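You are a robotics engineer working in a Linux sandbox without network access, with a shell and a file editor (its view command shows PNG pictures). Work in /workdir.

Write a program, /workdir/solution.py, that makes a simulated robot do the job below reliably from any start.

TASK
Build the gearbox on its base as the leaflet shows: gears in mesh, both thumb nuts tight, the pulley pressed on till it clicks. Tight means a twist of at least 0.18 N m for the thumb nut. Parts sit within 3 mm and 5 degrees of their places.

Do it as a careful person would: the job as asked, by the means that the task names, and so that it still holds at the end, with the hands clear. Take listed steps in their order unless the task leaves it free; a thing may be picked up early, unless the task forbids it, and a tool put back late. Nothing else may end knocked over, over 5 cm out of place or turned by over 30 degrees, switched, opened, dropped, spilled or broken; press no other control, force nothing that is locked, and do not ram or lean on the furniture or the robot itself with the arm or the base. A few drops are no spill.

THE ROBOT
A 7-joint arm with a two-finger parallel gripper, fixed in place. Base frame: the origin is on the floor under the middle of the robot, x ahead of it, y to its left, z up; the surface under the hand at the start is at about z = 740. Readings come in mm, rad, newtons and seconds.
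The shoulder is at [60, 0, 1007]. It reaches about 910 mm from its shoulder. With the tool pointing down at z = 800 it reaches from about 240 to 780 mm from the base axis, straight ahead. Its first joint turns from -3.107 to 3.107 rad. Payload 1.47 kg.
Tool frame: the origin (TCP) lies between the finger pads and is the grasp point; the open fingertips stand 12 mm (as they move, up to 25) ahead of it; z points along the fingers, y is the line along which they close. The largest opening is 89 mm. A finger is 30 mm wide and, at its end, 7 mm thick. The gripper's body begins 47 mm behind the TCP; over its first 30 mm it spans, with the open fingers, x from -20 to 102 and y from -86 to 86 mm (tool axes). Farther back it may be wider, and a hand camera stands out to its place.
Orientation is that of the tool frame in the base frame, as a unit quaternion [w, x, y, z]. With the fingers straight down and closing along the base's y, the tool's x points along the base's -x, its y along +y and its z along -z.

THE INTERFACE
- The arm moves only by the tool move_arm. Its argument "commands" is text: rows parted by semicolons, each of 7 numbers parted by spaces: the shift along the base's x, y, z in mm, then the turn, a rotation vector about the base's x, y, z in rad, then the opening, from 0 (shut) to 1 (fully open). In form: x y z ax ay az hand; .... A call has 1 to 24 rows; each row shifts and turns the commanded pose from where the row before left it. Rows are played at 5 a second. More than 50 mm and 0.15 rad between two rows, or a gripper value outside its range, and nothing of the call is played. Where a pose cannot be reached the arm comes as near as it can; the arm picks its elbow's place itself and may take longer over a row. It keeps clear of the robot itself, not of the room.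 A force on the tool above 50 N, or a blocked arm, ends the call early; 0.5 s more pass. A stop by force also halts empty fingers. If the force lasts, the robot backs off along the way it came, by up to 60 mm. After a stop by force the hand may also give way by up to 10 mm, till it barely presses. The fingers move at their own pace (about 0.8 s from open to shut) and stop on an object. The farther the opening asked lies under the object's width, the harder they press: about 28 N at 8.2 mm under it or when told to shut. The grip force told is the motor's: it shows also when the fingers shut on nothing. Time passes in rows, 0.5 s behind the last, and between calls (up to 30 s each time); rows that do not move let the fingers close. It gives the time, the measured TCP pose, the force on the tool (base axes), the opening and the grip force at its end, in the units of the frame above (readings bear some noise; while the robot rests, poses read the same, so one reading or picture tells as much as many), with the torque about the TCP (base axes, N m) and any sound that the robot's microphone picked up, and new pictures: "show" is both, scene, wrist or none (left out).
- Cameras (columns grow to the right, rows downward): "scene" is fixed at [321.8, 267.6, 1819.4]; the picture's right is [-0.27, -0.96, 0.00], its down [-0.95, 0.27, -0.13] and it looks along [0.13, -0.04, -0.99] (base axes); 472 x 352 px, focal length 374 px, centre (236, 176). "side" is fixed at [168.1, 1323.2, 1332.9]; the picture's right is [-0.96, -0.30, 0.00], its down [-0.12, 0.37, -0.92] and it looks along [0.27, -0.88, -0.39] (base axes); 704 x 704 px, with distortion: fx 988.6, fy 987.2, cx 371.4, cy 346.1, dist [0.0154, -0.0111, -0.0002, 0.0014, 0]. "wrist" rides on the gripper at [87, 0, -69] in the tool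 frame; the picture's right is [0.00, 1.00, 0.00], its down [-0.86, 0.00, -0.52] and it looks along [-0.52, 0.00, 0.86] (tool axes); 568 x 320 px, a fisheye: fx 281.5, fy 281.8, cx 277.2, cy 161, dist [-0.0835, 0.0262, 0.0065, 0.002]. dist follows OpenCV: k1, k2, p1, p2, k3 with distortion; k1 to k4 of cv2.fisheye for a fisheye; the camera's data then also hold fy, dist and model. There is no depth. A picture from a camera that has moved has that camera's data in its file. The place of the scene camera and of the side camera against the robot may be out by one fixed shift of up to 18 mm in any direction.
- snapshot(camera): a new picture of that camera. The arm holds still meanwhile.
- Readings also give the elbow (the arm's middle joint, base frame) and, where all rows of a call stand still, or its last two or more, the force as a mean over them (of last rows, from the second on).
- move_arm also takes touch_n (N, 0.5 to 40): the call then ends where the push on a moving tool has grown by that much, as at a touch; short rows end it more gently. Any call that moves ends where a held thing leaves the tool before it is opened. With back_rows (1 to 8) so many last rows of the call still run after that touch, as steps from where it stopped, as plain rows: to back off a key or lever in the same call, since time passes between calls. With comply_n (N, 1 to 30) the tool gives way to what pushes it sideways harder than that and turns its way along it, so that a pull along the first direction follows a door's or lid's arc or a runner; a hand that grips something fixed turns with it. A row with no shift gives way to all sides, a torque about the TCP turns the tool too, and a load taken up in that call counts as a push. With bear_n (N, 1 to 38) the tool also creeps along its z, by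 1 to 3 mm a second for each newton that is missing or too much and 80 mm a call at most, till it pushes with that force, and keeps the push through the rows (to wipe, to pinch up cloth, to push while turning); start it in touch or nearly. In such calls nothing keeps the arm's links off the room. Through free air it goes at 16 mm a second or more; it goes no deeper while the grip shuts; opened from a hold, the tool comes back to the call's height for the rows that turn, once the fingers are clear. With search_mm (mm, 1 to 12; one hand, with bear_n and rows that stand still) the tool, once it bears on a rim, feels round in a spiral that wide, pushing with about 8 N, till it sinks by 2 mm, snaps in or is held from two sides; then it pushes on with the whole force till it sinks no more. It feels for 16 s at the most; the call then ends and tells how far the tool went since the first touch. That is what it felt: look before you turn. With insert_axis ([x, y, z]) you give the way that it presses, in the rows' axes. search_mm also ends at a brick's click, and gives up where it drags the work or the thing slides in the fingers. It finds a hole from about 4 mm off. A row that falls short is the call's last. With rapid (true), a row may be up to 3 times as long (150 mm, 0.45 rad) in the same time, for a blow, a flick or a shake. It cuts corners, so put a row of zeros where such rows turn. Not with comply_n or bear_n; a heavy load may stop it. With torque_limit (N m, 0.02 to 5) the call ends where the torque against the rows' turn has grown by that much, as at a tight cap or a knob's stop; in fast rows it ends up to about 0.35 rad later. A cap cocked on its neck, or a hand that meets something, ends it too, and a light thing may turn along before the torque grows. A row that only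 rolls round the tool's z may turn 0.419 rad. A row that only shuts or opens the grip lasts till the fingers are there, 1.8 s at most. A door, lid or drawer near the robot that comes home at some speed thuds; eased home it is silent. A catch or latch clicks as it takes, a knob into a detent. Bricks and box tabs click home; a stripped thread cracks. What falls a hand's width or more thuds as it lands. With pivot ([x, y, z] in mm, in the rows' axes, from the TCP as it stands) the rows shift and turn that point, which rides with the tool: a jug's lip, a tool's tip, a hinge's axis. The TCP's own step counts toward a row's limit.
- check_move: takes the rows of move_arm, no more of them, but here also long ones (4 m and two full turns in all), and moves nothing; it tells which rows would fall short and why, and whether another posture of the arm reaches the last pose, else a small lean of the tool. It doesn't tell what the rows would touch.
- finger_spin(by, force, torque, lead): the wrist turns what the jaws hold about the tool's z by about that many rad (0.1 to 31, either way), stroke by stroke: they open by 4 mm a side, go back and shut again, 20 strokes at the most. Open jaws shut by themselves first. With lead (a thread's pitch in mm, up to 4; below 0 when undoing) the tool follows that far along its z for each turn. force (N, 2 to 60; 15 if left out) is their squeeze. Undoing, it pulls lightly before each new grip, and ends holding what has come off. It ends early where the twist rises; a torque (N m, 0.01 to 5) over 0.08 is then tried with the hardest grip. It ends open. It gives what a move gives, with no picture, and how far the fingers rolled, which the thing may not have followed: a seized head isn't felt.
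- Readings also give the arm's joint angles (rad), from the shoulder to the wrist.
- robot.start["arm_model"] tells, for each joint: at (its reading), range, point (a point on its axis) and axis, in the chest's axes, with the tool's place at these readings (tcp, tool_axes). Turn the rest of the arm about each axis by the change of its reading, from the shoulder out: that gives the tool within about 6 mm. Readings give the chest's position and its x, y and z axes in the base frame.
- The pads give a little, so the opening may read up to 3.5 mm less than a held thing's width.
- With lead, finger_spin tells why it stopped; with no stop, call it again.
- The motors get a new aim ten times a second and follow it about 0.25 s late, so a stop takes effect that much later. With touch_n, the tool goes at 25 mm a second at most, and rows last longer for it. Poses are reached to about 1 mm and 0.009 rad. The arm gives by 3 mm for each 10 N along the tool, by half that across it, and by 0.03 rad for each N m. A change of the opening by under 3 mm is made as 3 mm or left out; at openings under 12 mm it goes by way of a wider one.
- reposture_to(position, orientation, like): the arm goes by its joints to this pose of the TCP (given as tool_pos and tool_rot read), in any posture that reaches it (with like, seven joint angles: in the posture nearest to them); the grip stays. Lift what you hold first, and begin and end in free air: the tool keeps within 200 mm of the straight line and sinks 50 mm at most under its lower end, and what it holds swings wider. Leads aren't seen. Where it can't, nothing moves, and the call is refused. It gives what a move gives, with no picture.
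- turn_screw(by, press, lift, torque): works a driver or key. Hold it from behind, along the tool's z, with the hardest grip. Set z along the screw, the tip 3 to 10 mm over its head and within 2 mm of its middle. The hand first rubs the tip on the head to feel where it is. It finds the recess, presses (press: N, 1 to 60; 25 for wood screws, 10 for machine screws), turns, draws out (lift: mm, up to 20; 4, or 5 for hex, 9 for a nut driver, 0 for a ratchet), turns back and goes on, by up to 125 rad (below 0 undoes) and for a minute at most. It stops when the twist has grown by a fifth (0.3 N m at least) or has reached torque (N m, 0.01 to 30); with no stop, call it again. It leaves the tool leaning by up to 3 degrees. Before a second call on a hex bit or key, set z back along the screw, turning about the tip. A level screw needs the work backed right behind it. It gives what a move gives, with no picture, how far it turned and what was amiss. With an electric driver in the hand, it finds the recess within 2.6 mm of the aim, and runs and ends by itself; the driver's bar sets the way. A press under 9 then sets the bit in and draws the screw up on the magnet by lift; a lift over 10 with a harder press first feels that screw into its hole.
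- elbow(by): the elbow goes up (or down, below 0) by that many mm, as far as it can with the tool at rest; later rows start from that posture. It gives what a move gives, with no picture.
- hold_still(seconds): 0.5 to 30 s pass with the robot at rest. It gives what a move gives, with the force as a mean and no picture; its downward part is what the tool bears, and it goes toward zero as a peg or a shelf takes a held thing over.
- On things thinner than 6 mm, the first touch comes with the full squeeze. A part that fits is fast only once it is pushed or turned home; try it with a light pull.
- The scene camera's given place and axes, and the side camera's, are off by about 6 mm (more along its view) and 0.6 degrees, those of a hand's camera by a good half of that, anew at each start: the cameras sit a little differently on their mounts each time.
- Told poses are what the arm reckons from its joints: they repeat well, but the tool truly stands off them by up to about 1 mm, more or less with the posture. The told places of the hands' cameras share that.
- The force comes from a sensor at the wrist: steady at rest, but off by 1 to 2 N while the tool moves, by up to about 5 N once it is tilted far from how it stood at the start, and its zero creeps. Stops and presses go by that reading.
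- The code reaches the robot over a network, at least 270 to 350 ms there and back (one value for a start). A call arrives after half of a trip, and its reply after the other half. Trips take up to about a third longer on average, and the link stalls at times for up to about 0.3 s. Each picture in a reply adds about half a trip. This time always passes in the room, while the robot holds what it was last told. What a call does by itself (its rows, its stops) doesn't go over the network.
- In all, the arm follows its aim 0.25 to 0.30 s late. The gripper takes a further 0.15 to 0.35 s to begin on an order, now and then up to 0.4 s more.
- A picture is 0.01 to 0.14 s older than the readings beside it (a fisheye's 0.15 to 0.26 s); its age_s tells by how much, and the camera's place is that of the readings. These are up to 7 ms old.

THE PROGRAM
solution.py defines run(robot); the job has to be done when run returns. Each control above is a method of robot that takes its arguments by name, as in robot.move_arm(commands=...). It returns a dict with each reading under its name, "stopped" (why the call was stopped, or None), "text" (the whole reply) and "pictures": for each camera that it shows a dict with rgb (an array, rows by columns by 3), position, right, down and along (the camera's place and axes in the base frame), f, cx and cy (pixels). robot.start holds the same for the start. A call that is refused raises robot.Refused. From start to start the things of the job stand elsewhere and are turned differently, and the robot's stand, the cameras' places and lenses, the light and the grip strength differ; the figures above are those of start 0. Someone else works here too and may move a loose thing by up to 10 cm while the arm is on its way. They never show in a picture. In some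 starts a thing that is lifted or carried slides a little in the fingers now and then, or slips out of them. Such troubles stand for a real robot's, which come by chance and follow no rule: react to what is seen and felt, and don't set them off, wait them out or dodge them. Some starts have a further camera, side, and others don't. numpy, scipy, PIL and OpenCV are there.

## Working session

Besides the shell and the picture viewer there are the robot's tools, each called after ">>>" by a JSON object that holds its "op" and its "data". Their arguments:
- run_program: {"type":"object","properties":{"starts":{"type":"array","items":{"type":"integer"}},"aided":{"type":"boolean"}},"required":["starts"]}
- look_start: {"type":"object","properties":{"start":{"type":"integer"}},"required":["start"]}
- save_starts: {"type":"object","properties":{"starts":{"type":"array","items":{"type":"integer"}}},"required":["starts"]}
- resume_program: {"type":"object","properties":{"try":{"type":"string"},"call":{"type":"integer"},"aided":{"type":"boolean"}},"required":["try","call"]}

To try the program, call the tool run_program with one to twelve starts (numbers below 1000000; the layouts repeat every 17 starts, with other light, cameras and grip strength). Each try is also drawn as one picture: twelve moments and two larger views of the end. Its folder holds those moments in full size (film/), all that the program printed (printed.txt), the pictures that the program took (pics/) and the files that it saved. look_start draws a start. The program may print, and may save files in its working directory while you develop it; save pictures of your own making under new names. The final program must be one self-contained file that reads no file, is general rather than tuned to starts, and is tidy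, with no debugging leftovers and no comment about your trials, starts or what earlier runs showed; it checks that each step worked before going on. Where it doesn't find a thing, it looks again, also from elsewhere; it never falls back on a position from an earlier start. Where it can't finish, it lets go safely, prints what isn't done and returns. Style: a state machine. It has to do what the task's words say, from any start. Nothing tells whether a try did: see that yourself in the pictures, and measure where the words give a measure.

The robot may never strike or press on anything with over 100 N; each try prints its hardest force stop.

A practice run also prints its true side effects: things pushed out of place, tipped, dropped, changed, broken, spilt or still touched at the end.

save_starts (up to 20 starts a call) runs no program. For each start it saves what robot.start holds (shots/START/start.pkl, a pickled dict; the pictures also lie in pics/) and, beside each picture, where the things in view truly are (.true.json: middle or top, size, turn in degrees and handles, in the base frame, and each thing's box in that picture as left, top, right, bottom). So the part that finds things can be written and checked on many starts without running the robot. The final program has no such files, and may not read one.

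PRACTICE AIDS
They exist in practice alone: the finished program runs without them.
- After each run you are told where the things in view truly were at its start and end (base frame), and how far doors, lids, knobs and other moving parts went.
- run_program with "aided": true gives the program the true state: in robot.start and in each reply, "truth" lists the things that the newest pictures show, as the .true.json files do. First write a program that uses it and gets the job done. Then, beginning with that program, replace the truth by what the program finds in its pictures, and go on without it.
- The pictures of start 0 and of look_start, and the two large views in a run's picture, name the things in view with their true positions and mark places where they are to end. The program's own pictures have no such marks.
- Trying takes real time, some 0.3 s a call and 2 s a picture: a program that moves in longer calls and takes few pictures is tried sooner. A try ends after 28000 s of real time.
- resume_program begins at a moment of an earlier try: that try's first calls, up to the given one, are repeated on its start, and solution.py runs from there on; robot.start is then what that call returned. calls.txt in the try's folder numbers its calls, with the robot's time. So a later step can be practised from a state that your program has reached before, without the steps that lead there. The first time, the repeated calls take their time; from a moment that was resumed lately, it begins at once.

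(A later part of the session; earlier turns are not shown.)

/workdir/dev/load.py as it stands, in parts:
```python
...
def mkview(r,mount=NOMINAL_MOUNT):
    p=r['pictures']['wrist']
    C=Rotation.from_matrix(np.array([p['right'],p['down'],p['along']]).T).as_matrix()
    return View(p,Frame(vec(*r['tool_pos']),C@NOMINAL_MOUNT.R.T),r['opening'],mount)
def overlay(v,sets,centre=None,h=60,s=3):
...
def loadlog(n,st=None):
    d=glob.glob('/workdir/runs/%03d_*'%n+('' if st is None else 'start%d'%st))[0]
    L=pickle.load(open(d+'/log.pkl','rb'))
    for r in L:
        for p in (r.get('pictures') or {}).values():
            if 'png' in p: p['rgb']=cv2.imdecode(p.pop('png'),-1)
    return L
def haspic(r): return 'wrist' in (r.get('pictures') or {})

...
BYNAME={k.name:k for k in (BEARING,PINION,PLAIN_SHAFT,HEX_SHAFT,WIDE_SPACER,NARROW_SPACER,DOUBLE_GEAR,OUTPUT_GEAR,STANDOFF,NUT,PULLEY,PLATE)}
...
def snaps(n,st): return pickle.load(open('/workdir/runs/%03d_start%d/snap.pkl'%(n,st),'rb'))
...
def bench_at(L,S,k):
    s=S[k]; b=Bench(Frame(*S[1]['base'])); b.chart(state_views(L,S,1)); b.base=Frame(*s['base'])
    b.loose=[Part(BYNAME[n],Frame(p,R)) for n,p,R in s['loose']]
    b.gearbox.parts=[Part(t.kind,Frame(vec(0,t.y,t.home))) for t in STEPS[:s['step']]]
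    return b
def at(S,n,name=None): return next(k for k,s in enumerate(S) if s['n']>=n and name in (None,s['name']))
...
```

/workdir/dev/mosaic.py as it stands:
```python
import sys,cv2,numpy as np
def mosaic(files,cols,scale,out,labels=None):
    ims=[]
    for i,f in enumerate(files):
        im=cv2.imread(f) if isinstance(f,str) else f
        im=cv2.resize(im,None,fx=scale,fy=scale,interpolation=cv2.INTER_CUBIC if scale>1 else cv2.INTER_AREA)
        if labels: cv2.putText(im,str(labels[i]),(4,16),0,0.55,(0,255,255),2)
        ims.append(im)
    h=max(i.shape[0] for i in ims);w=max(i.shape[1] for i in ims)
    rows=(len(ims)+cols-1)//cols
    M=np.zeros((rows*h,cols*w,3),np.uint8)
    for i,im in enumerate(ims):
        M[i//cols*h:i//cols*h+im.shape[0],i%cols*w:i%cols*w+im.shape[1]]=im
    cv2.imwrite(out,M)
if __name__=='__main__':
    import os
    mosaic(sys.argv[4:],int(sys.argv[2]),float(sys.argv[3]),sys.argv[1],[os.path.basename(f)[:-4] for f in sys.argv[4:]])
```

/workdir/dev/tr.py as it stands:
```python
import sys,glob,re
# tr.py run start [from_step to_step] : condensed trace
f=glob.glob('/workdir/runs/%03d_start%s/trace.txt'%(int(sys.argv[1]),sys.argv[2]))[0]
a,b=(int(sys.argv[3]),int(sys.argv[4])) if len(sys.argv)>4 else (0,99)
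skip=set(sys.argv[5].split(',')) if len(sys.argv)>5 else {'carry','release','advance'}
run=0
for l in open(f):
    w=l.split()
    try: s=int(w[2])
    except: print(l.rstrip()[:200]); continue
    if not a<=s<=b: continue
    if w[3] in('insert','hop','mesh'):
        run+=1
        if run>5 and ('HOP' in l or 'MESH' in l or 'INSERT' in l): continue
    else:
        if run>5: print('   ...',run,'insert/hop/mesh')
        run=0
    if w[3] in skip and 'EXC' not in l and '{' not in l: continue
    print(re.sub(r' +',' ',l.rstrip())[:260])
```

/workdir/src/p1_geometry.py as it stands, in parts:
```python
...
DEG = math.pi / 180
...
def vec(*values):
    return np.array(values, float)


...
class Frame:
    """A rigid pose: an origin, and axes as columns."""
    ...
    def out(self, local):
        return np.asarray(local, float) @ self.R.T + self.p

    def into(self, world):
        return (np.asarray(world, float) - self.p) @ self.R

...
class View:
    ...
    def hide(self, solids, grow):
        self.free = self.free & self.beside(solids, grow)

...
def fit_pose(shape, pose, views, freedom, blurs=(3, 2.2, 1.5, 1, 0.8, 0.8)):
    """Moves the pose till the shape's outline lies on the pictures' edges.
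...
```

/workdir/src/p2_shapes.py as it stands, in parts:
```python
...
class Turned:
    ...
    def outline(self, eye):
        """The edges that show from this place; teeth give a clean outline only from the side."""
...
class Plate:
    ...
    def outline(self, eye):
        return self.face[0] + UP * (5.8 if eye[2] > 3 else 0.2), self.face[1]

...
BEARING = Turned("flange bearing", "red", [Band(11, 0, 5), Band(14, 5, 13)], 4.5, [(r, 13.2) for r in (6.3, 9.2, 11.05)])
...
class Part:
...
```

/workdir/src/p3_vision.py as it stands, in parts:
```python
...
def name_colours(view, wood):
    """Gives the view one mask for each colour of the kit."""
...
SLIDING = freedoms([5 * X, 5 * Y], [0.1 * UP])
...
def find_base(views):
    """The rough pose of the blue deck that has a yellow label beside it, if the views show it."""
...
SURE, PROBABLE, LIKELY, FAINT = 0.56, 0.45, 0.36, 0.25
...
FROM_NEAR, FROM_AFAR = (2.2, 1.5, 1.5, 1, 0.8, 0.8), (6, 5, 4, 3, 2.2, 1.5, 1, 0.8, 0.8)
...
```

```bash
cd /workdir/dev && export OMP_NUM_THREADS=1 OPENBLAS_NUM_THREADS=1 && cat > t1.py <<'E'
from load import *
L=loadlog(32,212);S=snaps(32,212);b=Frame(*S[1]['base'])
for i in range(262,268):
    r=L[i];print(i,r['tag'],r['call'],vec(*r['tool_pos'])-b.p,r['opening'],r['contact_force'],r['stopped'],r.get('heard'))
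p=vec(*L[264]['tool_pos'])-b.p
for row in L[265]['kw']['commands'].split(';'):
    v=np.array(row.split(),float);p=p+v[:3];print(p,v[3:])
k=at(S,265,'carry');s=S[k]
print(s['held'][0],Frame(*s['held']).tilt/DEG)
for n,p,R in s['loose']: print(n,Part(BYNAME[n],Frame(p,R)).centre-b.p,round(Frame(p,R).tilt/DEG))
E
python3 t1.py
```

```text
262 10 grasp move_arm [  45.   -210.22   28.15] 24.0 [0.0, 0.3, 0.1] None None
263 10 grasp move_arm [  45.   -210.22   28.35] 14.0 [0.2, 0.4, 0.1] None None
264 10 grasp move_arm [  45.2  -210.02   44.35] 14.0 [0.5, 0.2, -0.1] None None
265 10 carry move_arm [ -0.2   79.38 114.25] 14.0 [0.1, 0.1, 0.1] None None
266 10 insert move_arm [ 0.8  79.08 97.25] 14.0 [0.6, -1.3, 0.4] stopped in row 15: the force on the tool changed by as much as was asked; the commanded pose now lies on the row's line, as far along as the tool got None
267 10 insert move_arm [-0.7  80.78 98.05] 14.0 [0.4, -0.7, 0.6] stopped in row 5: the force on the tool changed by as much as was asked; the commanded pose now lies on the row's line, as far along as the tool got None
[  45.2  -210.02   58.42] [0. 0. 0. 0.]
[  45.2  -210.02   58.42] [0. 0. 0. 0.]
[  40.65 -181.01   58.42] [-0. -0.  0.  0.]
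[  36.11 -152.01   58.42] [-0. -0.  0.  0.]
[  34.6  -142.34   78.09] [-0. -0.  0.  0.]
[  33.08 -132.67   97.76] [-0. -0.  0.  0.]
[  31.57 -123.    117.43] [-0. -0.  0.  0.]
[ 27.03 -93.99 120.08] [-0. -0.  0.  0.]
[ 24.76 -79.49 127.12] [-0. -0.  0.  0.]
[ 22.49 -64.99 134.15] [-0. -0.  0.  0.]
[ 17.95 -35.98 134.15] [-0. -0.  0.  0.]
[ 13.4   -6.97 134.15] [-0. -0.  0.  0.]
[  8.86  22.03 128.15] [-0. -0.  0.  0.]
[  4.32  51.04 128.15] [-0. -0.  0.  0.]
[ -0.22  80.05 128.14] [-0. -0.  0.  0.]
[ -0.22  80.05 128.14] [0. 0. 0. 0.]
[ -0.22  80.05 114.44] [ 0.  0. -0.  0.]
[ -0.22  80.05 114.44] [0. 0. 0. 0.]
[ -0.22  80.05 114.44] [0. 0. 0. 0.]
[-0.2  0.  39.1] 180.0
bearing plate [ -27.9  -236.06    1.87] 0
flange bearing [  2.92 217.81  -4.25] 0
flange bearing [  6.68 309.45  -4.25] 0
flange bearing [-59.18 142.3   -9.83] 57
thumb nut [-129.14  318.28   -3.25] 0
thumb nut [-74.91 358.83 -10.7 ] 48
pulley [ 33.92 358.76  -8.09] 30
long standoff [ -59.87 -117.58   -7.16] 107
```

```bash
cd /workdir && cat src/p2_shapes.py
```

```text
# ---------------------------------------------------------------- the parts of the kit

HOLE_PITCH = 38.45
STUD_Y = 80.0
STUD_TOP = 63.3
BASE_HEIGHT = 22.0
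BOARD_HEIGHT = 11.0
LEAFLET_SLOPE = 60 * DEG


@dataclass(frozen=True)
class Band:
    """A cylindrical section of a part. Teeth stand on it from `root` out to `radius`."""
    radius: float
    low: float
    high: float
    painted: bool = True
    teeth: int = 0
    root: float = 0.0


class Turned:
    """A round part, as a stack of bands along z from its foot."""

    def __init__(self, name, colour, bands, bore=0.0, rings=(), either_way=False, clarity=1.0):
        self.name, self.colour, self.bands = name, colour, bands
        self.bore, self.either_way, self.clarity = bore, either_way, clarity
        self.height, self.radius = bands[-1].high, max(b.radius for b in bands)
        self.middle = vec(0, 0, self.height / 2)
        self.is_shaft, self.collar = len(bands) > 2, max(bands, key=lambda b: b.radius)
        self.lying_tilt = math.pi / 2 + (math.atan2(self.radius - bands[-2].radius, bands[-2].high - self.collar.high) if self.is_shaft else 0)
        painted = [b for b in bands if b.painted]
        areas = [b.radius * (b.high - b.low) for b in painted]
        self.heart = UP * np.average([(b.low + b.high) / 2 for b in painted], weights=areas)
        self.paint_radius = max(6.0, np.average([b.radius for b in painted], weights=areas))
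        marks = [(bore, h) for h in (0, self.height) if bore] + list(rings)
        self.rims = {side_on: joined([circle(*mark) for mark in marks] + [
            circle(b.root if b.teeth and not side_on else b.radius - 0.1, h) for b in bands for h in (b.low, b.high)]) for side_on in (False, True)}
        self.solids = [cylinder(b.radius, b.low, b.high) for b in bands]
        self.paint = [cylinder((b.radius + (b.root or b.radius)) / 2, b.low, b.high) for b in painted]
        self.unpainted = [solid for solid, b in zip(self.solids, bands) if not b.painted] + [circle(*ring)[0] for ring in rings]
        self.skin = np.vstack([circle(r, h, spacing=3)[0] for b in bands for r, h in
                               [(b.radius, h) for h in np.linspace(b.low, b.high, 2 + int((b.high - b.low) / 6))]
                               + [(r, b.high) for r in np.arange(b.radius - 6, 3, -6)]])

    def outline(self, eye):
        """The edges that show from this place; teeth give a clean outline only from the side."""
        distance = norm(eye[:2])
        side_on = bool(distance > 1.7 * abs(eye[2] - self.heart[2]))
        edges = [self.rims[side_on]]
        for band in self.bands:
            if distance > band.radius + 1 and band.high - band.low > 3 and (side_on or not band.teeth):
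                for side in (-1, 1):
                    flank = band.radius * compass(bearing_of(eye) + side * math.acos(band.radius / distance))
                    edges.append(segment(flank + UP * band.low, flank + UP * band.high, 2 * norm(eye) / distance))
        points, tangents = joined(edges)
        shown = ~self.hides(points, eye)
        return points[shown], tangents[shown]

    def hides(self, points, eye):
        ray = eye - points
        nearest = -np.sum(points[:, :2] * ray[:, :2], 1) / (np.sum(ray[:, :2] ** 2, 1) + 1e-9)
        hidden = np.zeros(len(points), bool)
        for band in self.bands:
            a, b = ((h - points[:, 2]) / (ray[:, 2] + 1e-9) for h in (band.low + 0.05, band.high - 0.05))
            enter, leave = np.maximum(np.minimum(a, b), 0), np.minimum(np.maximum(a, b), 1)
            closest = points[:, :2] + np.clip(nearest, enter, leave)[:, None] * ray[:, :2]
            hidden |= (enter < leave) & (norm(closest) < band.radius - 0.25)
        return hidden


HOLES = [cylinder(12, -6, 6, (0, y * HOLE_PITCH)) for y in (-1, 0, 1)]


class Plate:
    """The bearing plate, lengthwise along y."""
    name, colour, either_way, is_shaft = "bearing plate", "blue", True, False
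    height, radius, bore, clarity, lying_tilt = 6.0, 96.0, 0.0, 1.0, math.pi / 2
    middle = heart = vec(0, 0, 3)
    bands, unpainted = [Band(28, 0, 6)], []
    solids = paint = [np.vstack([cylinder(8, 0, 6, (x, y)) for x in (-20, 20) for y in (-85, 85)])]
    skin = grid(np.linspace(-28, 28, 11), np.linspace(-93, 93, 38), (0, 6))
    face = joined([circle(11.93, 0, (0, y * HOLE_PITCH)) for y in (-1, 0, 1)] + [circle(5.05, 0, (0, y * STUD_Y)) for y in (-1, 1)]
                  + rectangle(-28, 28, -92.8, 92.8, 0, corner=9))

    def outline(self, eye):
        return self.face[0] + UP * (5.8 if eye[2] > 3 else 0.2), self.face[1]

    def hides(self, points, eye):
        reach = (3 - points[:, 2:]) / (eye[2] - points[:, 2:])
        crossing = points + (eye - points) * reach
        return (reach[:, 0] > 0) & (abs(crossing[:, 0]) < 30) & (abs(crossing[:, 1]) < 95)


def shaft(length, middle, painted=False):
    """The bands of an 8 mm shaft with chamfered ends around its middle bands."""
    return [Band(3, 0, 1.5, painted), Band(4, 1.5, middle[0].low, painted), *middle,
            Band(4, middle[-1].high, length - 1.5, painted), Band(3, length - 1.5, length, painted)]


BEARING = Turned("flange bearing", "red", [Band(11, 0, 5), Band(14, 5, 13)], 4.5, [(r, 13.2) for r in (6.3, 9.2, 11.05)])
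PINION = Turned("pinion shaft", "gold", shaft(78, [Band(13.7, 14, 24.8, teeth=12, root=9.6), Band(6, 24.8, 51, False)]), clarity=0.65)
PLAIN_SHAFT = Turned("plain shaft", "steel", shaft(70, [Band(7, 12, 13.8)], True), clarity=0.85)
HEX_SHAFT = Turned("hex shaft", "black", shaft(84, [Band(8.5, 12, 13.8), Band(5.5, 13.8, 39.7)], True), clarity=0.8)
WIDE_SPACER = Turned("wide spacer", "green", [Band(9, 0, 12)], 7.0, either_way=True)
NARROW_SPACER = Turned("narrow spacer", "gold", [Band(7, 0, 12)], 4.3, either_way=True)
DOUBLE_GEAR = Turned("double gear", "white", [Band(28, 0, 10, teeth=26, root=23.1), Band(14, 10, 24, teeth=12, root=9.1)], 4.2, clarity=0.7)
OUTPUT_GEAR = Turned("output gear", "orange", [Band(28, 0, 10, teeth=26, root=23.1), Band(11, 10, 24)], 5.8, clarity=0.7)
STANDOFF = Turned("long standoff", "steel", [Band(7, 0, 48)], 4.3, either_way=True)
NUT = Turned("thumb nut", "gold", [Band(8.5, 0, 5), Band(14.1, 5, 15)], 4.45)
PULLEY = Turned("pulley", "black", [Band(16, 0, 15)], 4.6, either_way=True)
PLATE = Plate()


@dataclass(frozen=True)
class Step:
    """One step of the leaflet. Heights are those of the part's foot over the deck."""
    kind: object
    y: float
    seat: float
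    mouth: float  # where it enters its hole or meets its shaft
    ledges: tuple = ()  # where flats or teeth have to line up
    mate: object = None  # the gear that it meshes with
    drive: float = 0.0  # how far it is screwed or pressed on from its seat

    @property
    def home(self):
        return self.seat - self.drive


MOTOR, MIDDLE, WHEEL = HOLE_PITCH, 0.0, -HOLE_PITCH
STEPS = [
    *(Step(BEARING, y, -5, 0) for y in (MOTOR, MIDDLE, WHEEL)),
    Step(PINION, MOTOR, -4, 8), Step(PLAIN_SHAFT, MIDDLE, -4, 8), Step(HEX_SHAFT, WHEEL, -4, 8),
    Step(WIDE_SPACER, WHEEL, 10, 80), Step(DOUBLE_GEAR, MIDDLE, 10, 66, (20,), PINION),
    Step(NARROW_SPACER, MIDDLE, 34, 66), Step(OUTPUT_GEAR, WHEEL, 22, 80, (36, 34), DOUBLE_GEAR),
    *(Step(STANDOFF, y, 0, STUD_TOP) for y in (STUD_Y, -STUD_Y)),
    Step(PLATE, MIDDLE, 48, STUD_TOP),
    Step(BEARING, MOTOR, 49, 74), Step(BEARING, MIDDLE, 49, 66), Step(BEARING, WHEEL, 49, 80),
    *(Step(NUT, y, 61, STUD_TOP, drive=7) for y in (STUD_Y, -STUD_Y)),
    Step(PULLEY, WHEEL, 64.2, 80, drive=1.5),
]


@dataclass(eq=False)
class Part:
    kind: object
    pose: Frame
    score: float = 1.0

    @property
    def centre(self):
        return self.pose.out(self.kind.middle)

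    @property
    def skin(self):
        return self.pose.out(self.kind.skin)

    @property
    def solids(self):
        return [self.pose.out(solid) for solid in self.kind.solids]

    def contains(self, point):
        x, y, z = self.pose.into(point)
        if self.kind is PLATE:
            return abs(x) < 28 and abs(y) < 93 and 0 < z < 6
        return any(math.hypot(x, y) < b.radius + 2 and b.low - 2 < z < b.high + 2 for b in self.kind.bands)


class Gearbox:
    """The base with the parts built on it so far; x runs away from the label, y towards MOTOR."""
    middle = ORIGIN
    deck = joined([circle(11.93, 0, (0, y * HOLE_PITCH)) for y in (-1, 0, 1)] + rectangle(-28, 28, -92.8, 92.8, 0, corner=9))
    label = joined(rectangle(-43, -30.66, -100.1, 100.1, -11.7, spacing=1.5))
    studs = [cylinder(4, 0, STUD_TOP, (0, y)) for y in (-STUD_Y, STUD_Y)]
    bare = [grid((-45, 45), (-105, 105), (-BASE_HEIGHT, -11.5)), grid((-28, 28), (-93, 93), (-12, 0)), *studs]
    coloured = [(bare[1], "blue"), (grid((-45, -28), (-105, 105), (-22, -9)), "gold"), (grid((28, 45), (-105, 105), (-22, -12)), "steel"),
                *((solid, "steel") for solid in studs + [grid((-45, 45), (y - 6, y + 6), (-22, -12)) for y in (-99, 99)])]
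    dark_ledge = np.vstack([grid([37], (-70, -23, 23, 70), [-5]), grid([0], (-100, 100), [-5])])

    def __init__(self):
        self.parts = []

    @property
    def solids(self):
        return self.bare + [solid for part in self.parts for solid in part.solids]

    def outline(self, eye):
        points, tangents = self.label
        crossing = points + (eye - points) * (-points[:, 2:] / (eye[2] - points[:, 2:]))
        shown = (abs(crossing[:, 0]) > 29.5) | (abs(crossing[:, 1]) > 95)
        edges = [self.deck, (points[shown], tangents[shown])]
        for part in self.parts:
            points, tangents = joined(edges)
            shown = ~part.kind.hides(points - part.pose.p, eye - part.pose.p)
            edges = [(points[shown], tangents[shown])]
            if part.kind in (BEARING, PLATE):
                points, tangents = part.kind.outline(eye - part.pose.p)
                edges.append((points[::3] + part.pose.p, tangents[::3]))
        return joined(edges)


class Board:
    """One of the two boards that the parts are laid out on: one has a rack, the other rails and pegs."""
    middle = ORIGIN
    face = joined(rectangle(-120, 120, -100, 100, 0, spacing=6))
    slab = grid((-120, 120), (-100, 100), (-BOARD_HEIGHT, 0))
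    rack = [grid((77, 107), (-92.5, 92.5), (0, 12.5))]
    rack_holes, standoff_pegs = grid([92], (-60, 0, 60), [1]), grid([92], (72, 24), [0])
    rails = [grid((-15, 55), (y - 5, y + 5), (0, 10)) for y in (-58, 58)]
    pegs = [(Turned("peg", "bench", [Band(radius, 0, height)]), Frame(vec(92, y, 0)))
            for y, radius, height in ((72, 3.7, 15), (24, 3.7, 15), (-24, 3.4, 9), (-72, 5.5, 9))]

    def outline(self, eye):
        return self.face


BOARD = Board()
```

```bash
cd /workdir/dev && export OMP_NUM_THREADS=1 OPENBLAS_NUM_THREADS=1 && cat show.py && cat > t1.py <<'E'
from load import *
L=loadlog(32,211);S=snaps(32,211);b=Frame(*S[1]['base'])
print(b.p)
for i in list(range(9,15))+list(range(73,86))+list(range(118,133)):
    r=L[i];print(i,r['tag'],r['call'],vec(*r['tool_pos'])-b.p,r['opening'],r['contact_force'],(r['stopped'] or '')[:30],r.get('heard'),haspic(r))
E
python3 t1.py; python3 tr.py 32 211 2 2 none | head -8
```

```text
from load import *
# show.py run start from to [cols scale]
n,st,a,b=map(int,sys.argv[1:5]);L=loadlog(n,st)
cols=int(sys.argv[5]) if len(sys.argv)>5 else 3;sc=float(sys.argv[6]) if len(sys.argv)>6 else 0.8
I=[(i,r) for i,r in enumerate(L) if a<=i<=b and haspic(r)]
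mosaic([r['pictures']['wrist']['rgb'][...,::-1].copy() for i,r in I],cols,sc,'/workdir/view/a.png',[f"{i} {r['tag']}" for i,r in I])
[633.35 -29.   760.75]
9 0 calibrate move_arm [-5.95 19.8  97.25] 88.7 [0.1, 0.0, -0.7]  None True
10 0 calibrate move_arm [  4.35  55.   101.35] 88.7 [0.2, 0.0, -0.8]  None True
11 0 calibrate move_arm [ 0.45  0.3  30.15] 31.6 [0.7, -0.3, -0.4]  None False
12 0 calibrate move_arm [ 0.45 -0.2  24.65] 31.6 [-0.1, 0.1, 0.4] stopped in row 14: the force o None False
13 0 calibrate move_arm [  0.65   0.2  113.15] 31.6 [0.1, 0.2, -0.8]  None False
14 0 calibrate move_arm [  0.75   0.3  112.75] 88.3 [0.1, 0.0, -0.5]  None False
73 1 inspect move_arm [ 35.45   1.2  119.25] 88.7 [0.2, 0.2, -0.1]  None True
74 1 inspect move_arm [-69.35 -59.5  118.95] 88.7 [-0.1, -0.2, -0.2]  None True
75 1 inspect move_arm [  35.75 -120.    119.95] 88.7 [-0.1, -0.1, -0.5]  None True
76 2 measure move_arm [-72.35 320.3  119.95] 88.7 [-0.2, 0.1, -0.1]  None True
77 2 measure move_arm [-161.65  319.8   119.65] 88.7 [-0.2, -0.1, 0.0]  None True
78 2 approach move_arm [-116.35  377.3    30.35] 38.1 [-0.3, 0.2, -0.3]  None True
79 2 grasp move_arm [-116.15  376.5    10.25] 38.1 [0.1, -0.4, -0.3]  None False
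80 2 grasp move_arm [-116.15  376.6    10.45] 27.9 [0.1, -0.3, -0.2]  None False
81 2 grasp move_arm [-116.45  376.6    26.55] 27.9 [-0.3, 0.1, -0.7]  None False
82 2 carry move_arm [  0.05 -38.4   43.25] 27.9 [-0.2, 0.0, -0.3]  None True
83 2 insert move_arm [ -0.05 -63.    43.15] 27.9 [-0.2, 0.7, -0.7] stopped in row 3: the force on None False
84 2 insert move_arm [  0.05 -63.1   46.15] 27.9 [-0.5, 0.7, -0.5] stopped in row 2: the force on None False
85 2 insert move_arm [ -0.15 -62.9   48.65] 27.9 [-0.2, 0.6, -0.7] stopped in row 2: the force on None False
118 2 set_down move_arm [-119.65  -42.5    10.15] 27.9 [0.0, -0.3, -0.2] stopped in row 16: the force o None False
119 2 set_down move_arm [-119.65  -42.5    10.05] 39.7 [0.1, -0.2, -0.6]  None False
120 2 set_down move_arm [-119.85  -42.8   111.65] 39.7 [0.2, -0.3, -0.5]  None False
121 2 set_down move_arm [-119.75  -42.8   111.45] 88.7 [0.0, 0.0, -0.3]  None False
122 2 choose move_arm [ -1.75 -99.4  119.75] 88.7 [-0.3, -0.1, 0.0]  None True
123 2 choose move_arm [ 23.05 -98.8  119.85] 88.7 [0.0, 0.1, -0.1]  None True
124 2 measure move_arm [-48.55 307.5  119.65] 88.7 [0.2, -0.2, -0.3]  None True
125 2 measure move_arm [-117.35  249.    119.05] 88.7 [0.3, -0.3, -0.2]  None True
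126 2 approach move_arm [-119.55  322.     41.35] 38.4 [0.0, 0.0, -0.4]  None True
127 2 grasp move_arm [-119.05  320.9    21.75] 38.4 [0.0, 0.0, -0.4]  None False
128 2 grasp move_arm [-118.75  321.6    22.75] 27.9 [0.0, 0.3, 0.7]  None False
129 2 grasp move_arm [-119.55  320.6    37.65] 27.9 [0.1, 0.0, -1.0]  None False
130 2 carry move_arm [  3.55 -73.    45.65] 27.9 [-1.4, 9.9, 2.3]  None True
131 2 insert move_arm [  4.05 -73.2   44.95] 27.9 [0.4, 1.8, -0.5] stopped in row 4: the force on None False
132 2 insert move_arm [  3.65 -73.2   44.95] 27.9 [-0.1, 1.2, -0.5] stopped in row 3: the force on None False
 267 #76 2 choose ->MEASUR flange bearing [-117.9 378. -14.2] T0 s0.80 J3 -0.2
 267 #76 2 measure ->APPROA flange bearing [-117.8 377.6 -14.2] T0 s0.82 c1.9 w28 sl0 h90 t0 o38.0 True |true [ 1.4 -0.3 -0.5] T0
 278 #78 2 approach ->GRASP shift [ 0.2 -0.3 0. ] 0.66/T11/z742.0 0.64/T0/z740.0
 283 #79 2 grasp ->CARRY opening 27.9 F[-0.3 0.1 -0.7]
 288 #82 2 carry ->ALIGN
 294 #83 2 align ->INSERT dheld [0. 0. 0.] dbase [ -0.6 -42.1 0. ]/0.57 turn 0.0 [-0. 0.1 -1.1]-0/0.77 [-0. 0. 3.3]-0/0.25 |true [ 0.6 -0. -0.3] T0
 294 #83 2 insert ->HOP h 12.0/-5.0 F[ 0. 0.7 -0.4] off[0. 0. 0.] turn 0.0 stops 1
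 298 #84 2 hop ->INSERT h 12.0/-5.0 F[ 0. 0.7 -0.4] off[-0. -1.7 0. ] turn 0.0 stops 0
```

```bash
cd /workdir/dev && export OMP_NUM_THREADS=1 OPENBLAS_NUM_THREADS=1 && cat ../src/p3_vision.py
```

```text
# ---------------------------------------------------------------- colours and maps

WOOD = vec(220, 200, 150)


def wood_colour(views):
    """How the bench looks to this camera in this light."""
    pixels = np.vstack([v.smooth[v.free][::7] for v in views]) + 6
    red, blue = np.log(pixels[:, 0] / pixels[:, 1]), np.log(pixels[:, 2] / pixels[:, 1])
    woody = (abs(red - 0.08) < 0.11) & (abs(blue + 0.27) < 0.15) & (pixels[:, 1] > np.median(pixels[:, 1]))
    return np.median(pixels[woody], 0) - 6 if woody.any() else WOOD


def patches_of(mask):
    return cv2.findContours(mask.astype(np.uint8), cv2.RETR_EXTERNAL, cv2.CHAIN_APPROX_SIMPLE)[0]


def filled(mask, convex):
    """The mask without specks and with its small patches made solid."""
    mask = cv2.morphologyEx(cv2.medianBlur(mask.astype(np.uint8), 3), cv2.MORPH_CLOSE, disc(2))
    for patch in patches_of(mask):
        hull = cv2.convexHull(patch)
        if cv2.contourArea(hull) < 6000:
            cv2.drawContours(mask, [hull if convex else patch], 0, 1, cv2.FILLED)
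    return mask > 0


def name_colours(view, wood):
    """Gives the view one mask for each colour of the kit."""
    r, g, b = np.moveaxis(view.smooth * (WOOD / wood).astype(np.float32) + 6, -1, 0)
    warm, yellow, value = np.log(r / g), np.log(g / b), np.maximum(np.maximum(r, g), b)
    bench = (abs(warm - 0.3 * yellow) < 0.07) & (abs(yellow - 0.28) < 0.17)
    board = (abs(warm - 0.26) < 0.09) & (abs(yellow - 0.08 - 1.3 * warm) < 0.1)
    level = np.r_[value[bench & view.free & (value > 70)], 1.45 * value[board & view.free & (value > 70)], 220]
    value = value / np.median(level)
    neutral = (abs(warm) < 0.065) & (abs(yellow - 0.03) < 0.13)
    masks = {
        "red": (warm > 0.22) & (warm > 1.5 * yellow + 0.06) & (value > 0.12),
        "orange": (warm > 0.35) & (yellow > 0.75 * warm) & (yellow < 2.7 * warm) & (value > np.where(warm > 0.7, 0.3, 0.6)),
        "gold": ((yellow > 2.1 * warm + 0.3) | ((yellow > 1) & (yellow > 2 * warm))) & (warm > -0.1) & (warm < 0.75) & (value > 0.25),
        "green": (warm < -0.12) & (yellow > 0.25) & (value > 0.1),
        "blue": (warm < -0.25) & (yellow < -0.12) & (value > 0.15),
        "white": neutral & (value > 0.55),
        "steel": (abs(warm - 0.02) < 0.085) & (abs(yellow - 0.03) < 0.13) & (value > 0.3),
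        "black": ((value < 0.3) & (abs(warm - 0.2) < 0.35)) | (neutral & (value < 0.6)),
    }
    view.colours = {name: filled(mask & view.free, name in ("red", "green", "gold")) for name, mask in masks.items()}
    view.unexplained = {name: mask.copy() for name, mask in view.colours.items()}
    view.colours.update(bench=bench & (value > 0.35), board=board & (value > 0.3), teal=(warm < -0.2) & (abs(yellow) < 0.25))
    return view


class Map:
    """A level grid of square cells around a centre; layers over it are indexed by x, then y."""

    def __init__(self, centre, half_x, half_y, cell):
        self.cell, self.corner = cell, vec(centre[0] - half_x, centre[1] - half_y)
        xs, ys = np.arange(0, 2 * half_x + 1, cell), np.arange(0, 2 * half_y + 1, cell)
        self.shape, self.xy = (len(xs), len(ys)), grid(xs, ys) + self.corner

    def at(self, z):
        return np.c_[self.xy, np.broadcast_to(z, len(self.xy))]

    def share(self, views, colour, z):
        """For each cell, were it at height z, the share of the views that show it in this colour."""
        cells = self.at(z)
        votes, total = np.zeros((2, len(cells)))
        for view in views:
            pixels = view.project(cells)
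            weight = view.lookup(view.free, pixels) * (250 / norm(cells - view.camera.p)) ** 4
            votes += weight * view.lookup(view.colours[colour], pixels)
            total += weight
        return (votes / (total + 1e-6)).reshape(self.shape).astype(np.float32)

    def read(self, layer, points):
        index = np.clip(np.round((points[..., :2] - self.corner) / self.cell).astype(int), 0, np.array(self.shape) - 1)
        return layer[index[..., 0], index[..., 1]]

    def cover(self, layer, points, value):
        """Sets the cells under the convex hull of the points."""
        index = np.round((points[:, :2] - self.corner) / self.cell * 16).astype(np.int32)
        cv2.fillConvexPoly(layer, cv2.convexHull(index[:, ::-1].copy()), float(value), shift=4)

    def match(self, patches, yaws, z):
        """The pose at which the patches (layer, x0, x1, y0, y1) stand out most from their rims, and by how much."""
        half = int(max(norm(vec(*patch[2::2])) for patch in patches) / self.cell) + 10
        cells = grid(*[np.arange(-half, half + 1) * self.cell] * 2, [0])
        best, best_contrast = None, -math.inf
        for yaw in yaws:
            x, y, _ = (cells @ rot(UP * yaw)).T.reshape(3, 2 * half + 1, -1)
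            contrast = 0
            for layer, x0, x1, y0, y1 in patches:
                beyond = np.max([x0 - x, x - x1, y0 - y, y - y1], 0)
                inside = np.clip(0.5 - beyond / self.cell, 0, 1)
                rim = (beyond < 15) - inside
                contrast += cv2.filter2D(layer, -1, inside / inside.sum() - rim / rim.sum()) / len(patches)
            if contrast.max() > best_contrast:
                best, best_contrast = Frame(vec(*self.xy[contrast.argmax()], z), rot(UP * yaw)), contrast.max()
        return best, best_contrast


# ---------------------------------------------------------------- finding the base and calibrating

SLIDING = freedoms([5 * X, 5 * Y], [0.1 * UP])
RISING = freedoms([5 * UP])
TUMBLING = freedoms([5 * X, 5 * Y, 5 * UP], [0.5 * X, 0.5 * Y, 0.5 * UP])


def find_base(views):
    """The rough pose of the blue deck that has a yellow label beside it, if the views show it."""
    area, z = Map(views[0].camera.p, 330, 450, 3.0), TABLE_Z + BASE_HEIGHT
    patches = [(area.share(views, "blue", z), -28, 28, -93, 93), (area.share(views, "gold", z - 12), -44, -30, -100, 100)]
    pose, contrast = area.match(patches, np.arange(0, 360, 3) * DEG, z)
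    label = pose.out(grid((-41, -37, -33), np.arange(-90, 91, 5), [0]))
    return pose if contrast > 0.35 and area.read(patches[1][0], label).mean() > 0.25 else None


def calibrate(views, base):
    """Fits the bare base's pose and the camera's seat on the hand to pictures from several sides."""
    mount = NOMINAL_MOUNT
    for blur in (14, 12, 10, 8, 6, 5, 4, 3, 2, 1.5, 1, 0.8, 0.8):
        rows, offsets, weights = [np.zeros((1, 12))], [0.0], [0.0]
        for view in views:
            view.camera = view.tool @ mount
            points, tangents = visible_outline(Gearbox(), base, view)
            if len(points):
                sensitivity, offset, weight = match_edges(view, points, tangents, blur)
                rows.append(np.hstack([sensitivity, np.cross(points - base.p, sensitivity), -sensitivity @ view.tool.R,
                                       -np.cross(points - view.camera.p, sensitivity) @ view.tool.R]))
                offsets.append(offset)
                weights.append(weight)
        rows, offsets, weights = np.vstack(rows), np.hstack(offsets), np.hstack(weights)
        damping = np.diag(vec(1, 1, 10, 1e6, 1e6, 1e3, 1, 1, 1, 1e6, 1e6, 1e6) * (blur ** 2 if blur > 2 else 0.001))
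        step = np.linalg.solve(rows.T * weights @ rows + damping, rows.T @ (weights * offsets))
        base, mount = base.moved(step[:3], step[3:6]), mount.moved(step[6:9], step[9:])
    return base, mount, weights.mean()


# ---------------------------------------------------------------- finding loose parts

SURE, PROBABLE, LIKELY, FAINT = 0.56, 0.45, 0.36, 0.25
LEVELS = TABLE_Z + vec(0, BOARD_HEIGHT, BASE_HEIGHT)
FROM_NEAR, FROM_AFAR = (2.2, 1.5, 1.5, 1, 0.8, 0.8), (6, 5, 4, 3, 2.2, 1.5, 1, 0.8, 0.8)


def nearest_views(views, point, count):
    return sorted(views, key=lambda view: norm(view.camera.p - point))[:count]


def best_views(views, point):
    return nearest_views([view for view in views if view.sees(point)], point, 4)


def explain(views, solids, colour, small=False):
    """Takes a known thing out of the search for parts of any colour that it could be mistaken for."""
    neutral = ["white", "steel", "black"]
    alike = [colour] if colour == "blue" else neutral if colour in neutral else neutral + ["red", "orange", "gold", colour]
    for view in views:
        elsewhere = view.beside(solids, grow=3)
        for name in set(alike) - ({DOUBLE_GEAR.colour, OUTPUT_GEAR.colour} if small else set()):
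            view.unexplained[name] &= elsewhere


class Volume:
    """The space over an area's clear cells, with the pixel that each view shows each of its cells in."""
    levels = TABLE_Z + np.arange(4, 112, 4)

    def __init__(self, views, area, clear):
        self.area, self.sights = area, []
        for view in views:
            near = np.flatnonzero(clear & (norm(area.xy - view.camera.p[:2]) < 1.15 * (view.camera.p[2] - TABLE_Z) + 30))
            numbers = np.arange(view.free.size, dtype=np.int32).reshape(view.size) * view.free
            pixels = [view.lookup(numbers, view.project(area.at(z)[near])) for z in self.levels]
            self.sights.append((view, near, np.array(pixels)))

    def spots(self, colour, size, greatest):
        """Places where the views agree on an unexplained patch of this colour and size, clearest first."""
        total, count = np.zeros((2, len(self.levels), len(self.area.xy)), np.float32)
        for view, near, pixels in self.sights:
            mask, scale = view.unexplained[colour], view.focal[0] / (view.camera.p[2] - TABLE_Z)
            _, labels, stats, _ = cv2.connectedComponentsWithStats(mask.view(np.uint8))
            small = mask & (stats[:, cv2.CC_STAT_AREA] < greatest * scale ** 2)[labels]
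            patch = cv2.GaussianBlur(small.astype(np.float32), (0, 0), 0.3 * size * scale)
            around = cv2.blur(mask.astype(np.float32), (2 * int(1.5 * max(size, 12) * scale) + 1,) * 2)
            total[:, near] += np.sqrt(np.maximum(patch - 0.8 * around, 0)).ravel()[pixels] * (pixels > 0)
            count[:, near] += pixels > 0
        agreed = total / (np.maximum(count, 2) + 0.6)
        strength = agreed.max(0).reshape(self.area.shape)
        peaks = np.flatnonzero((strength >= cv2.dilate(strength, disc(0.6 * max(size, 12) / self.area.cell))) & (strength > 0.18))
        return [vec(*self.area.xy[i], self.levels[agreed[:, i].argmax()]) for i in sorted(peaks, key=lambda i: -strength.flat[i])]


def colour_match(kind, pose, views):
    """How well the part's colour fills its silhouette without spilling over it, from 0 to 1."""
    inside = area = spilt = 0
    for view in views:
        body = view.silhouette([pose.out(solid) for solid in kind.paint])
        near, far = (cv2.dilate(body.view(np.uint8), np.ones((width, width), np.uint8)) for width in (5, 13))
        body &= view.free & ~view.silhouette([pose.out(solid) for solid in kind.unpainted])
        inside += np.count_nonzero(body & view.colours[kind.colour])
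        spilt += np.count_nonzero((far > near) & view.unexplained[kind.colour])
        area += np.count_nonzero(body)
    expected = 0.85 if kind.colour != "steel" else 0.15 if abs(pose.axis[2]) > 0.7 else 0.5
    return min(1.0, inside / (expected * area + spilt + 1))


def mirrors_bench(kind, axis):
    """Lying steel mirrors the bench at its flanks: it shows no outline, only a pale stripe along its back."""
    return kind.colour == "steel" and abs(axis[2]) < 0.6


def gleam(kind, pose, views):
    """How well the views agree with the pale stripe of a lying steel part, up to 1."""
    radius = max(kind.bands, key=lambda band: band.high - band.low).radius
    along, across = np.arange(-9, kind.height + 9.1, 1.5)[:, None], np.linspace(-1.5, 1.5, 11) * radius
    stripe = np.clip(0.5 + np.minimum(along, kind.height - along) / 3, 0, 1) * np.exp(-(across / (0.52 * radius)) ** 2)
    total, count = 0.0, 0.1
    for view in views:
        eye, sky = unit(np.array([pose.into(view.camera.p), pose.R[2]]) * (1, 1, 0))
        patch = 0.8 * radius * unit(eye + sky) + along[..., None] * UP + across[:, None] * vec(-eye[1], eye[0], 0)
        pixels = view.project(pose.out(patch))
        seen = view.lookup(view.free, pixels)
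        if (share := seen.mean()) > 0.4:
            red, _, blue = view.sample(pixels)[seen].T
            pale = np.minimum(red, blue) / (np.maximum(red, blue) + 30)
            expected, found = (unit(values - values.mean()) for values in (stripe[seen], np.maximum(pale, np.median(pale))))
            total, count = total + share * expected @ found, count + share
    return total / count


def collar_mark(kind, pose, views):
    """How sharply the views change along a lying shaft where its collar should be."""
    lines = pose.out(grid((-2, 0, 2), (-2, 0, 2), np.arange(kind.collar.low - 5, kind.collar.high + 5))).reshape(9, -1, 3)
    return sum(norm(np.diff(view.sample(view.project(lines)), axis=1)).mean(0).max() for view in views if view.sees(lines).all())


def climb(merit, kind, pose, views, freedom):
    """The pose nearby that has the greatest merit, and that merit."""
    def moved(amount):
        return pose.moved(*np.split(freedom @ amount, 2), pose.out(kind.middle))

    size = freedom.shape[1]
    fit = minimize(lambda amount: 0.002 * amount @ amount - merit(kind, moved(amount), views), np.zeros(size), method="Nelder-Mead",
                   options=dict(initial_simplex=0.3 * np.eye(size + 1, size, -1), xatol=0.02, fatol=1e-3, maxfev=250))
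    return moved(fit.x), -fit.fun


def fit_gleam(kind, pose, views, freedom):
    """Moves a lying steel part onto its stripe, with its collar at the right end."""
    pose, merit = climb(gleam, kind, pose, views, freedom)
    ways = [pose] + [upended(kind, pose)] * (not kind.either_way)
    return max(ways, key=lambda way: collar_mark(kind, way, views)), max(merit, 0) ** 3


def fit_part(kind, pose, views, freedom, blurs=FROM_NEAR):
    """The part fitted from a first guess, scored by its shape and its colour."""
    pose, shape = fit_gleam(kind, pose, views, freedom) if mirrors_bench(kind, pose.axis) else fit_pose(kind, pose, views, freedom, blurs)
    part = Part(kind, upended(kind, pose) if kind.either_way and pose.axis[2] < 0 else pose)
    sunk = part.skin[:, 2].min() < TABLE_Z - 4
    part.score = shape / kind.clarity * (0.3 + 0.7 * colour_match(kind, pose, views)) / (1 + sunk)
    return part


def upended(kind, pose):
    return pose @ Frame(UP * kind.height, rot(Y * math.pi))


def facing(part, direction):
    """A lying tube looks the same both ways; the end that points in this direction is taken for its top."""
    backwards = part.kind.either_way and part.pose.tilt > 1 and part.pose.axis @ direction < 0
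    return Part(part.kind, upended(part.kind, part.pose), part.score) if backwards else part


def best_of(parts):
    return max(filter(None, parts), key=lambda part: part.score, default=None)


def is_slender(kind):
    return kind.height > 3 * kind.radius


def is_rod(kind):
    """Slender and of one colour all along."""
    return is_slender(kind) and not kind.unpainted


def resting_pose(kind, spot, tilt, bearing):
    """The pose of a part with its middle over the spot and its lowest point level with it."""
    R = rot(UP * bearing) @ rot(Y * tilt)
    return Frame(spot - (R @ kind.middle) * (1, 1, 0) - UP * (kind.skin @ R[2]).min(), R)


def refine(kind, pose, views, blurs=FROM_NEAR):
    """The part fitted freely, or standing or lying on a level surface if that fits about as well."""
    free = fit_part(kind, pose, views, TUMBLING, blurs)
    lying = free.pose.tilt > 1 and (len(kind.bands) == 1 or kind.is_shaft)
    if lying or free.pose.tilt > 2:
        flat = resting_pose(kind, free.centre * (1, 1, 0), kind.lying_tilt if lying else math.pi, bearing_of(free.pose.axis))
    else:
        flat = Frame(free.pose.out(UP * kind.height) * (1, 1, 0))
    gaps = abs(LEVELS + flat.out(kind.middle)[2] - free.centre[2])
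    misfit = max(abs(free.pose.tilt - flat.tilt) / (20 * DEG), gaps.min() / 5)
    if kind is PLATE or misfit > 1:
        return free
    square = fit_part(kind, flat.moved(UP * LEVELS[gaps.argmin()]), views, SLIDING)
    enough = (0.95 if lying and kind.is_shaft else 0.74 + 0.14 * misfit) * free.score
    return Part(kind, square.pose, max(square.score, free.score)) if square.score > enough else free


def fit_resting(kind, spot, views, levels, axes, tries):
    """The best fit of a part that rests with one of these axes at one of these levels and has its colour at the spot."""
    guesses = []
    for axis, level in itertools.product(axes, levels):
        R = swing(UP, axis)
        heights = (kind.skin - kind.heart) @ R[2]
        if level - 10 < spot[2] < level + np.ptp(heights) + 14:
            z = level - heights.min()
            place = spot if is_rod(kind) and axis[2] > 0.7 else np.mean([v.on_level(v.project(spot), z) for v in views], 0)
            along = 30 if is_rod(kind) and axis[2] < 0.7 else 12
            shifts = grid(np.arange(-along, along + 1, 1.5), np.arange(-12, 13, 1.5), [0]) @ rot(-UP * bearing_of(axis))
            pose = Frame(vec(*place[:2], z) - R @ kind.heart, R)
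            if mirrors_bench(kind, axis):
                slid = [pose.moved(axis * shift) for shift in (-14, 0, 14)]
                guesses.append(max(((pose, gleam(kind, pose, views[:2])) for pose in slid), key=lambda guess: guess[1]))
            else:
                guesses.append(sweep(kind, pose, views, shifts))
    guesses = sorted(guesses, key=lambda guess: -guess[1])[:12 * tries]
    guesses = sorted(guesses, key=lambda guess: -guess[1] * (0.3 + colour_match(kind, guess[0], views)) ** 2)[:tries]
    return best_of(refine(kind, pose, views) for pose, _ in guesses)


def fit_upright(kind, spot, views, levels):
    return fit_resting(kind, spot, views, levels, [UP], 2)


def fit_lying(kind, spot, views, levels):
    return fit_resting(kind, spot, views, levels, [rot(UP * turn * DEG) @ rot(Y * kind.lying_tilt) @ UP for turn in range(0, 360, 10)], 3)


def fit_any_way(kind, spot, views, levels):
    """The best fit at any slant; a poor one that has drawn away from the spot is tried again from there."""
    tilts = vec(14, 27, 40, 54, 68, 80, 90, 100, 112) if is_slender(kind) else vec(20, 40, 60, 75, 90, 105, 120, 150)
    axes = [-UP] + [math.sin(tilt) * compass(turn) + math.cos(tilt) * UP for tilt in tilts * DEG
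                    for turn in np.linspace(0, 2 * math.pi, max(12, round(36 * math.sin(tilt) * is_slender(kind))), endpoint=False)]
    axes = [axis for axis in axes if axis[2] > -0.01 or not kind.either_way]
    fit = best_of([fit_upright(kind, spot, views, levels), fit_resting(kind, spot, views, levels, axes, 10)])
    if fit and FAINT < fit.score < PROBABLE and norm(fit.pose.out(kind.heart) - spot) > 6:
        return best_of([fit, fit_resting(kind, fit.pose.out(kind.heart), views, levels, axes, 10)])
    return fit


def find_again(part, views):
    """The part as new views show it, or None if it is no longer about where it was."""
    kind, spot, levels = part.kind, part.pose.out(part.kind.heart), np.r_[LEVELS, part.skin[:, 2].min()]
    fit = refine(kind, part.pose, views)
    for search in (fit_upright, fit_any_way) if kind is not PLATE else ():
        if fit.score < SURE or fit.pose.tilt > 0.01:
            fit = best_of([fit, search(kind, spot, views, levels)])
    return facing(fit, part.pose.axis) if fit.score > min(LIKELY, 0.9 * part.score) else None


def coverage(kind, pose, views):
    """How much unexplained colour the part's silhouette takes in, less what it takes in of other colours."""
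    gain = 0
    for view in views:
        body = view.silhouette([pose.out(solid) for solid in kind.solids]) & view.free
        gain += np.count_nonzero(body & view.unexplained[kind.colour]) - np.count_nonzero(body & ~view.colours[kind.colour])
    return gain / 20000


def find_plate(views, area):
    """The best fit of the plate, level or else aslant, to the blue that is not yet explained."""
    for view in views:
        view.colours["spare blue"] = view.unexplained["blue"]
    guesses = [area.match([(area.share(views, "spare blue", z + 5), -28, 28, -93, 93)], np.arange(-90, 90, 3) * DEG, z)
               for z in TABLE_Z + vec(3, 21, 50, 80)]
    fits = []
    for aslant in (False, True):
        for pose in (pose for pose, contrast in guesses if contrast > 0.1):
            near = nearest_views(views, pose.p, 5)
            for reach in (20, 8) * aslant:
                pose, _ = climb(coverage, PLATE, pose, near, TUMBLING * (reach, reach, reach, 1, 1, 1))
            fits.append(fit_part(PLATE, pose, near, TUMBLING * (1, 1, 1, 0.1, 0.1, 0.2), FROM_AFAR))
        if fits and best_of(fits).score > SURE:
            break
    return best_of(fits)


def find_parts(views, area, clear, wanted, known, hints, nooks, levels_at, least_score):
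    """Looks for the wanted kinds of part over the area's clear cells.

    The hints are likely places for shafts to stand; in the nooks, the black shaft does not stand out by its colour.
    """
    wanted, found = list(wanted), []
    volume = Volume(views, area, clear)

    def accept(fits, least):
        for part in sorted(filter(None, fits), key=lambda fit: -fit.score):
            rivals = found + [p for p in known if p.kind.colour == part.kind.colour and p.kind.is_shaft == part.kind.is_shaft]
            if part.kind in wanted and part.score > least and not any(part.contains(p.centre) or p.contains(part.centre) for p in rivals):
                wanted.remove(part.kind)
                found.append(part)
                explain(views, part.solids, part.kind.colour)

    def spots_for(kind):
        size, greatest = kind.paint_radius * (0.9 if kind.colour == "steel" else 1.8), 1500 + 6 * kind.radius * max(kind.radius, kind.height)
        return [spot for spot in volume.spots(kind.colour, size, greatest)
                if spot[2] < max(levels_at(spot)) + max(kind.height, 2 * kind.radius)][:wanted.count(kind) + 9]

    def fits_at(spots, kind, fit, enough):
        good = []
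        for spot in spots:
            near = best_views(views, spot)
            if len(near) > 1 and len(good) < enough and not any(p.contains(spot) for p in good + found):
                if part := fit(kind, spot, near, levels_at(spot)):
                    good += [part] * bool(part.score > PROBABLE)
                    yield part

    if PLATE in wanted:
        accept([find_plate(views, area)], LIKELY)
    for colour in ("orange", "red", "green", "gold", "white", "black", "steel"):
        fits = []
        for kind in [kind for kind in dict.fromkeys(wanted) if kind.colour == colour]:
            ends = volume.spots("black", 2 * kind.bore, 1500)[:8] if kind is STANDOFF else []
            fits += fits_at([hint + kind.heart for hint in hints if is_slender(kind)] + spots_for(kind) + ends, kind, fit_upright, math.inf)
        accept(fits, SURE)
        for kind in [kind for kind in dict.fromkeys(wanted) if kind.colour == colour]:
            unsure = [p.pose.out(kind.heart) for p in sorted(fits, key=lambda p: -p.score) if p.kind is kind and p.score > LIKELY]
            fits += fits_at(unsure + spots_for(kind), kind, fit_any_way, wanted.count(kind))
        accept(fits, least_score)
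    if HEX_SHAFT in wanted:
        accept(fits_at(nooks, HEX_SHAFT, fit_lying, 2), (PROBABLE + SURE) / 2)
    return found


def tooth_phase(band, pose, views):
    """The compass direction of one of an upright gear's teeth."""
    angles = np.arange(band.teeth * 16) * 2 * math.pi / (band.teeth * 16)
    wave = 0
    for view in views:
        radii = vec(band.root - 1.5, band.root + 1.5, band.root + 2.3, band.root + 3.1)
        pixels = view.project(pose.out(UP * band.high) + radii[:, None, None] * compass(angles))
        colours = view.sample(pixels)
        likeness = -norm(colours[1:] - colours[0]).mean(0).reshape(band.teeth, -1)
        likeness = (likeness - likeness.mean(1, keepdims=True)) / (likeness.std(1, keepdims=True) + 8)
        seen = view.lookup(view.free, pixels).all(0).reshape(band.teeth, -1).all(1)
        wave += np.sum(likeness[seen] * np.exp(1j * band.teeth * angles[:16]))
    return np.angle(wave) / band.teeth
```

```bash
cd /workdir/dev && export OMP_NUM_THREADS=1 OPENBLAS_NUM_THREADS=1 && cat > t1.py <<'E'
from load import *
L=loadlog(32,211);S=snaps(32,211)
k=at(S,83,'align');s=S[k];b=bench_at(L,S,k)
v=name_colours(mkview(L[82],Frame(*s['mount'])),s['wood'])
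seen=Part(BEARING,v.tool@Frame(*s['held']))
v.hide(seen.solids,grow=4)
R=[fit_pose(b.gearbox,b.base,[v],SLIDING,bl) for bl in (FROM_NEAR,FROM_AFAR)]
rough=find_base([v]);print(rough and rough.p-b.base.p)
if rough: R.append(fit_pose(b.gearbox,Frame(vec(*rough.p[:2],b.base.p[2]),rough.R),[v],SLIDING,FROM_AFAR))
for p,sc in R: print(p.p-b.base.p,p.yaw/DEG,sc)
print(SURE,LIKELY)
ims=[overlay(v,[p.out(b.gearbox.outline(p.into(v.camera.p))[0])],s=2) for p in (b.base,R[-1][0])]
cv2.imwrite('/workdir/view/a.png',np.vstack(ims))
E
python3 t1.py
```

```text
[  1.28 -42.27   1.25]
[-0.52 -0.68  0.  ] -0.10618724016203901 0.4807700305737247
[-0.51 -1.04  0.  ] -0.14068072273809917 0.4634432244330558
[ -0.65 -42.     0.  ] -0.09407462253290315 0.5660634125187327
0.56 0.36
```

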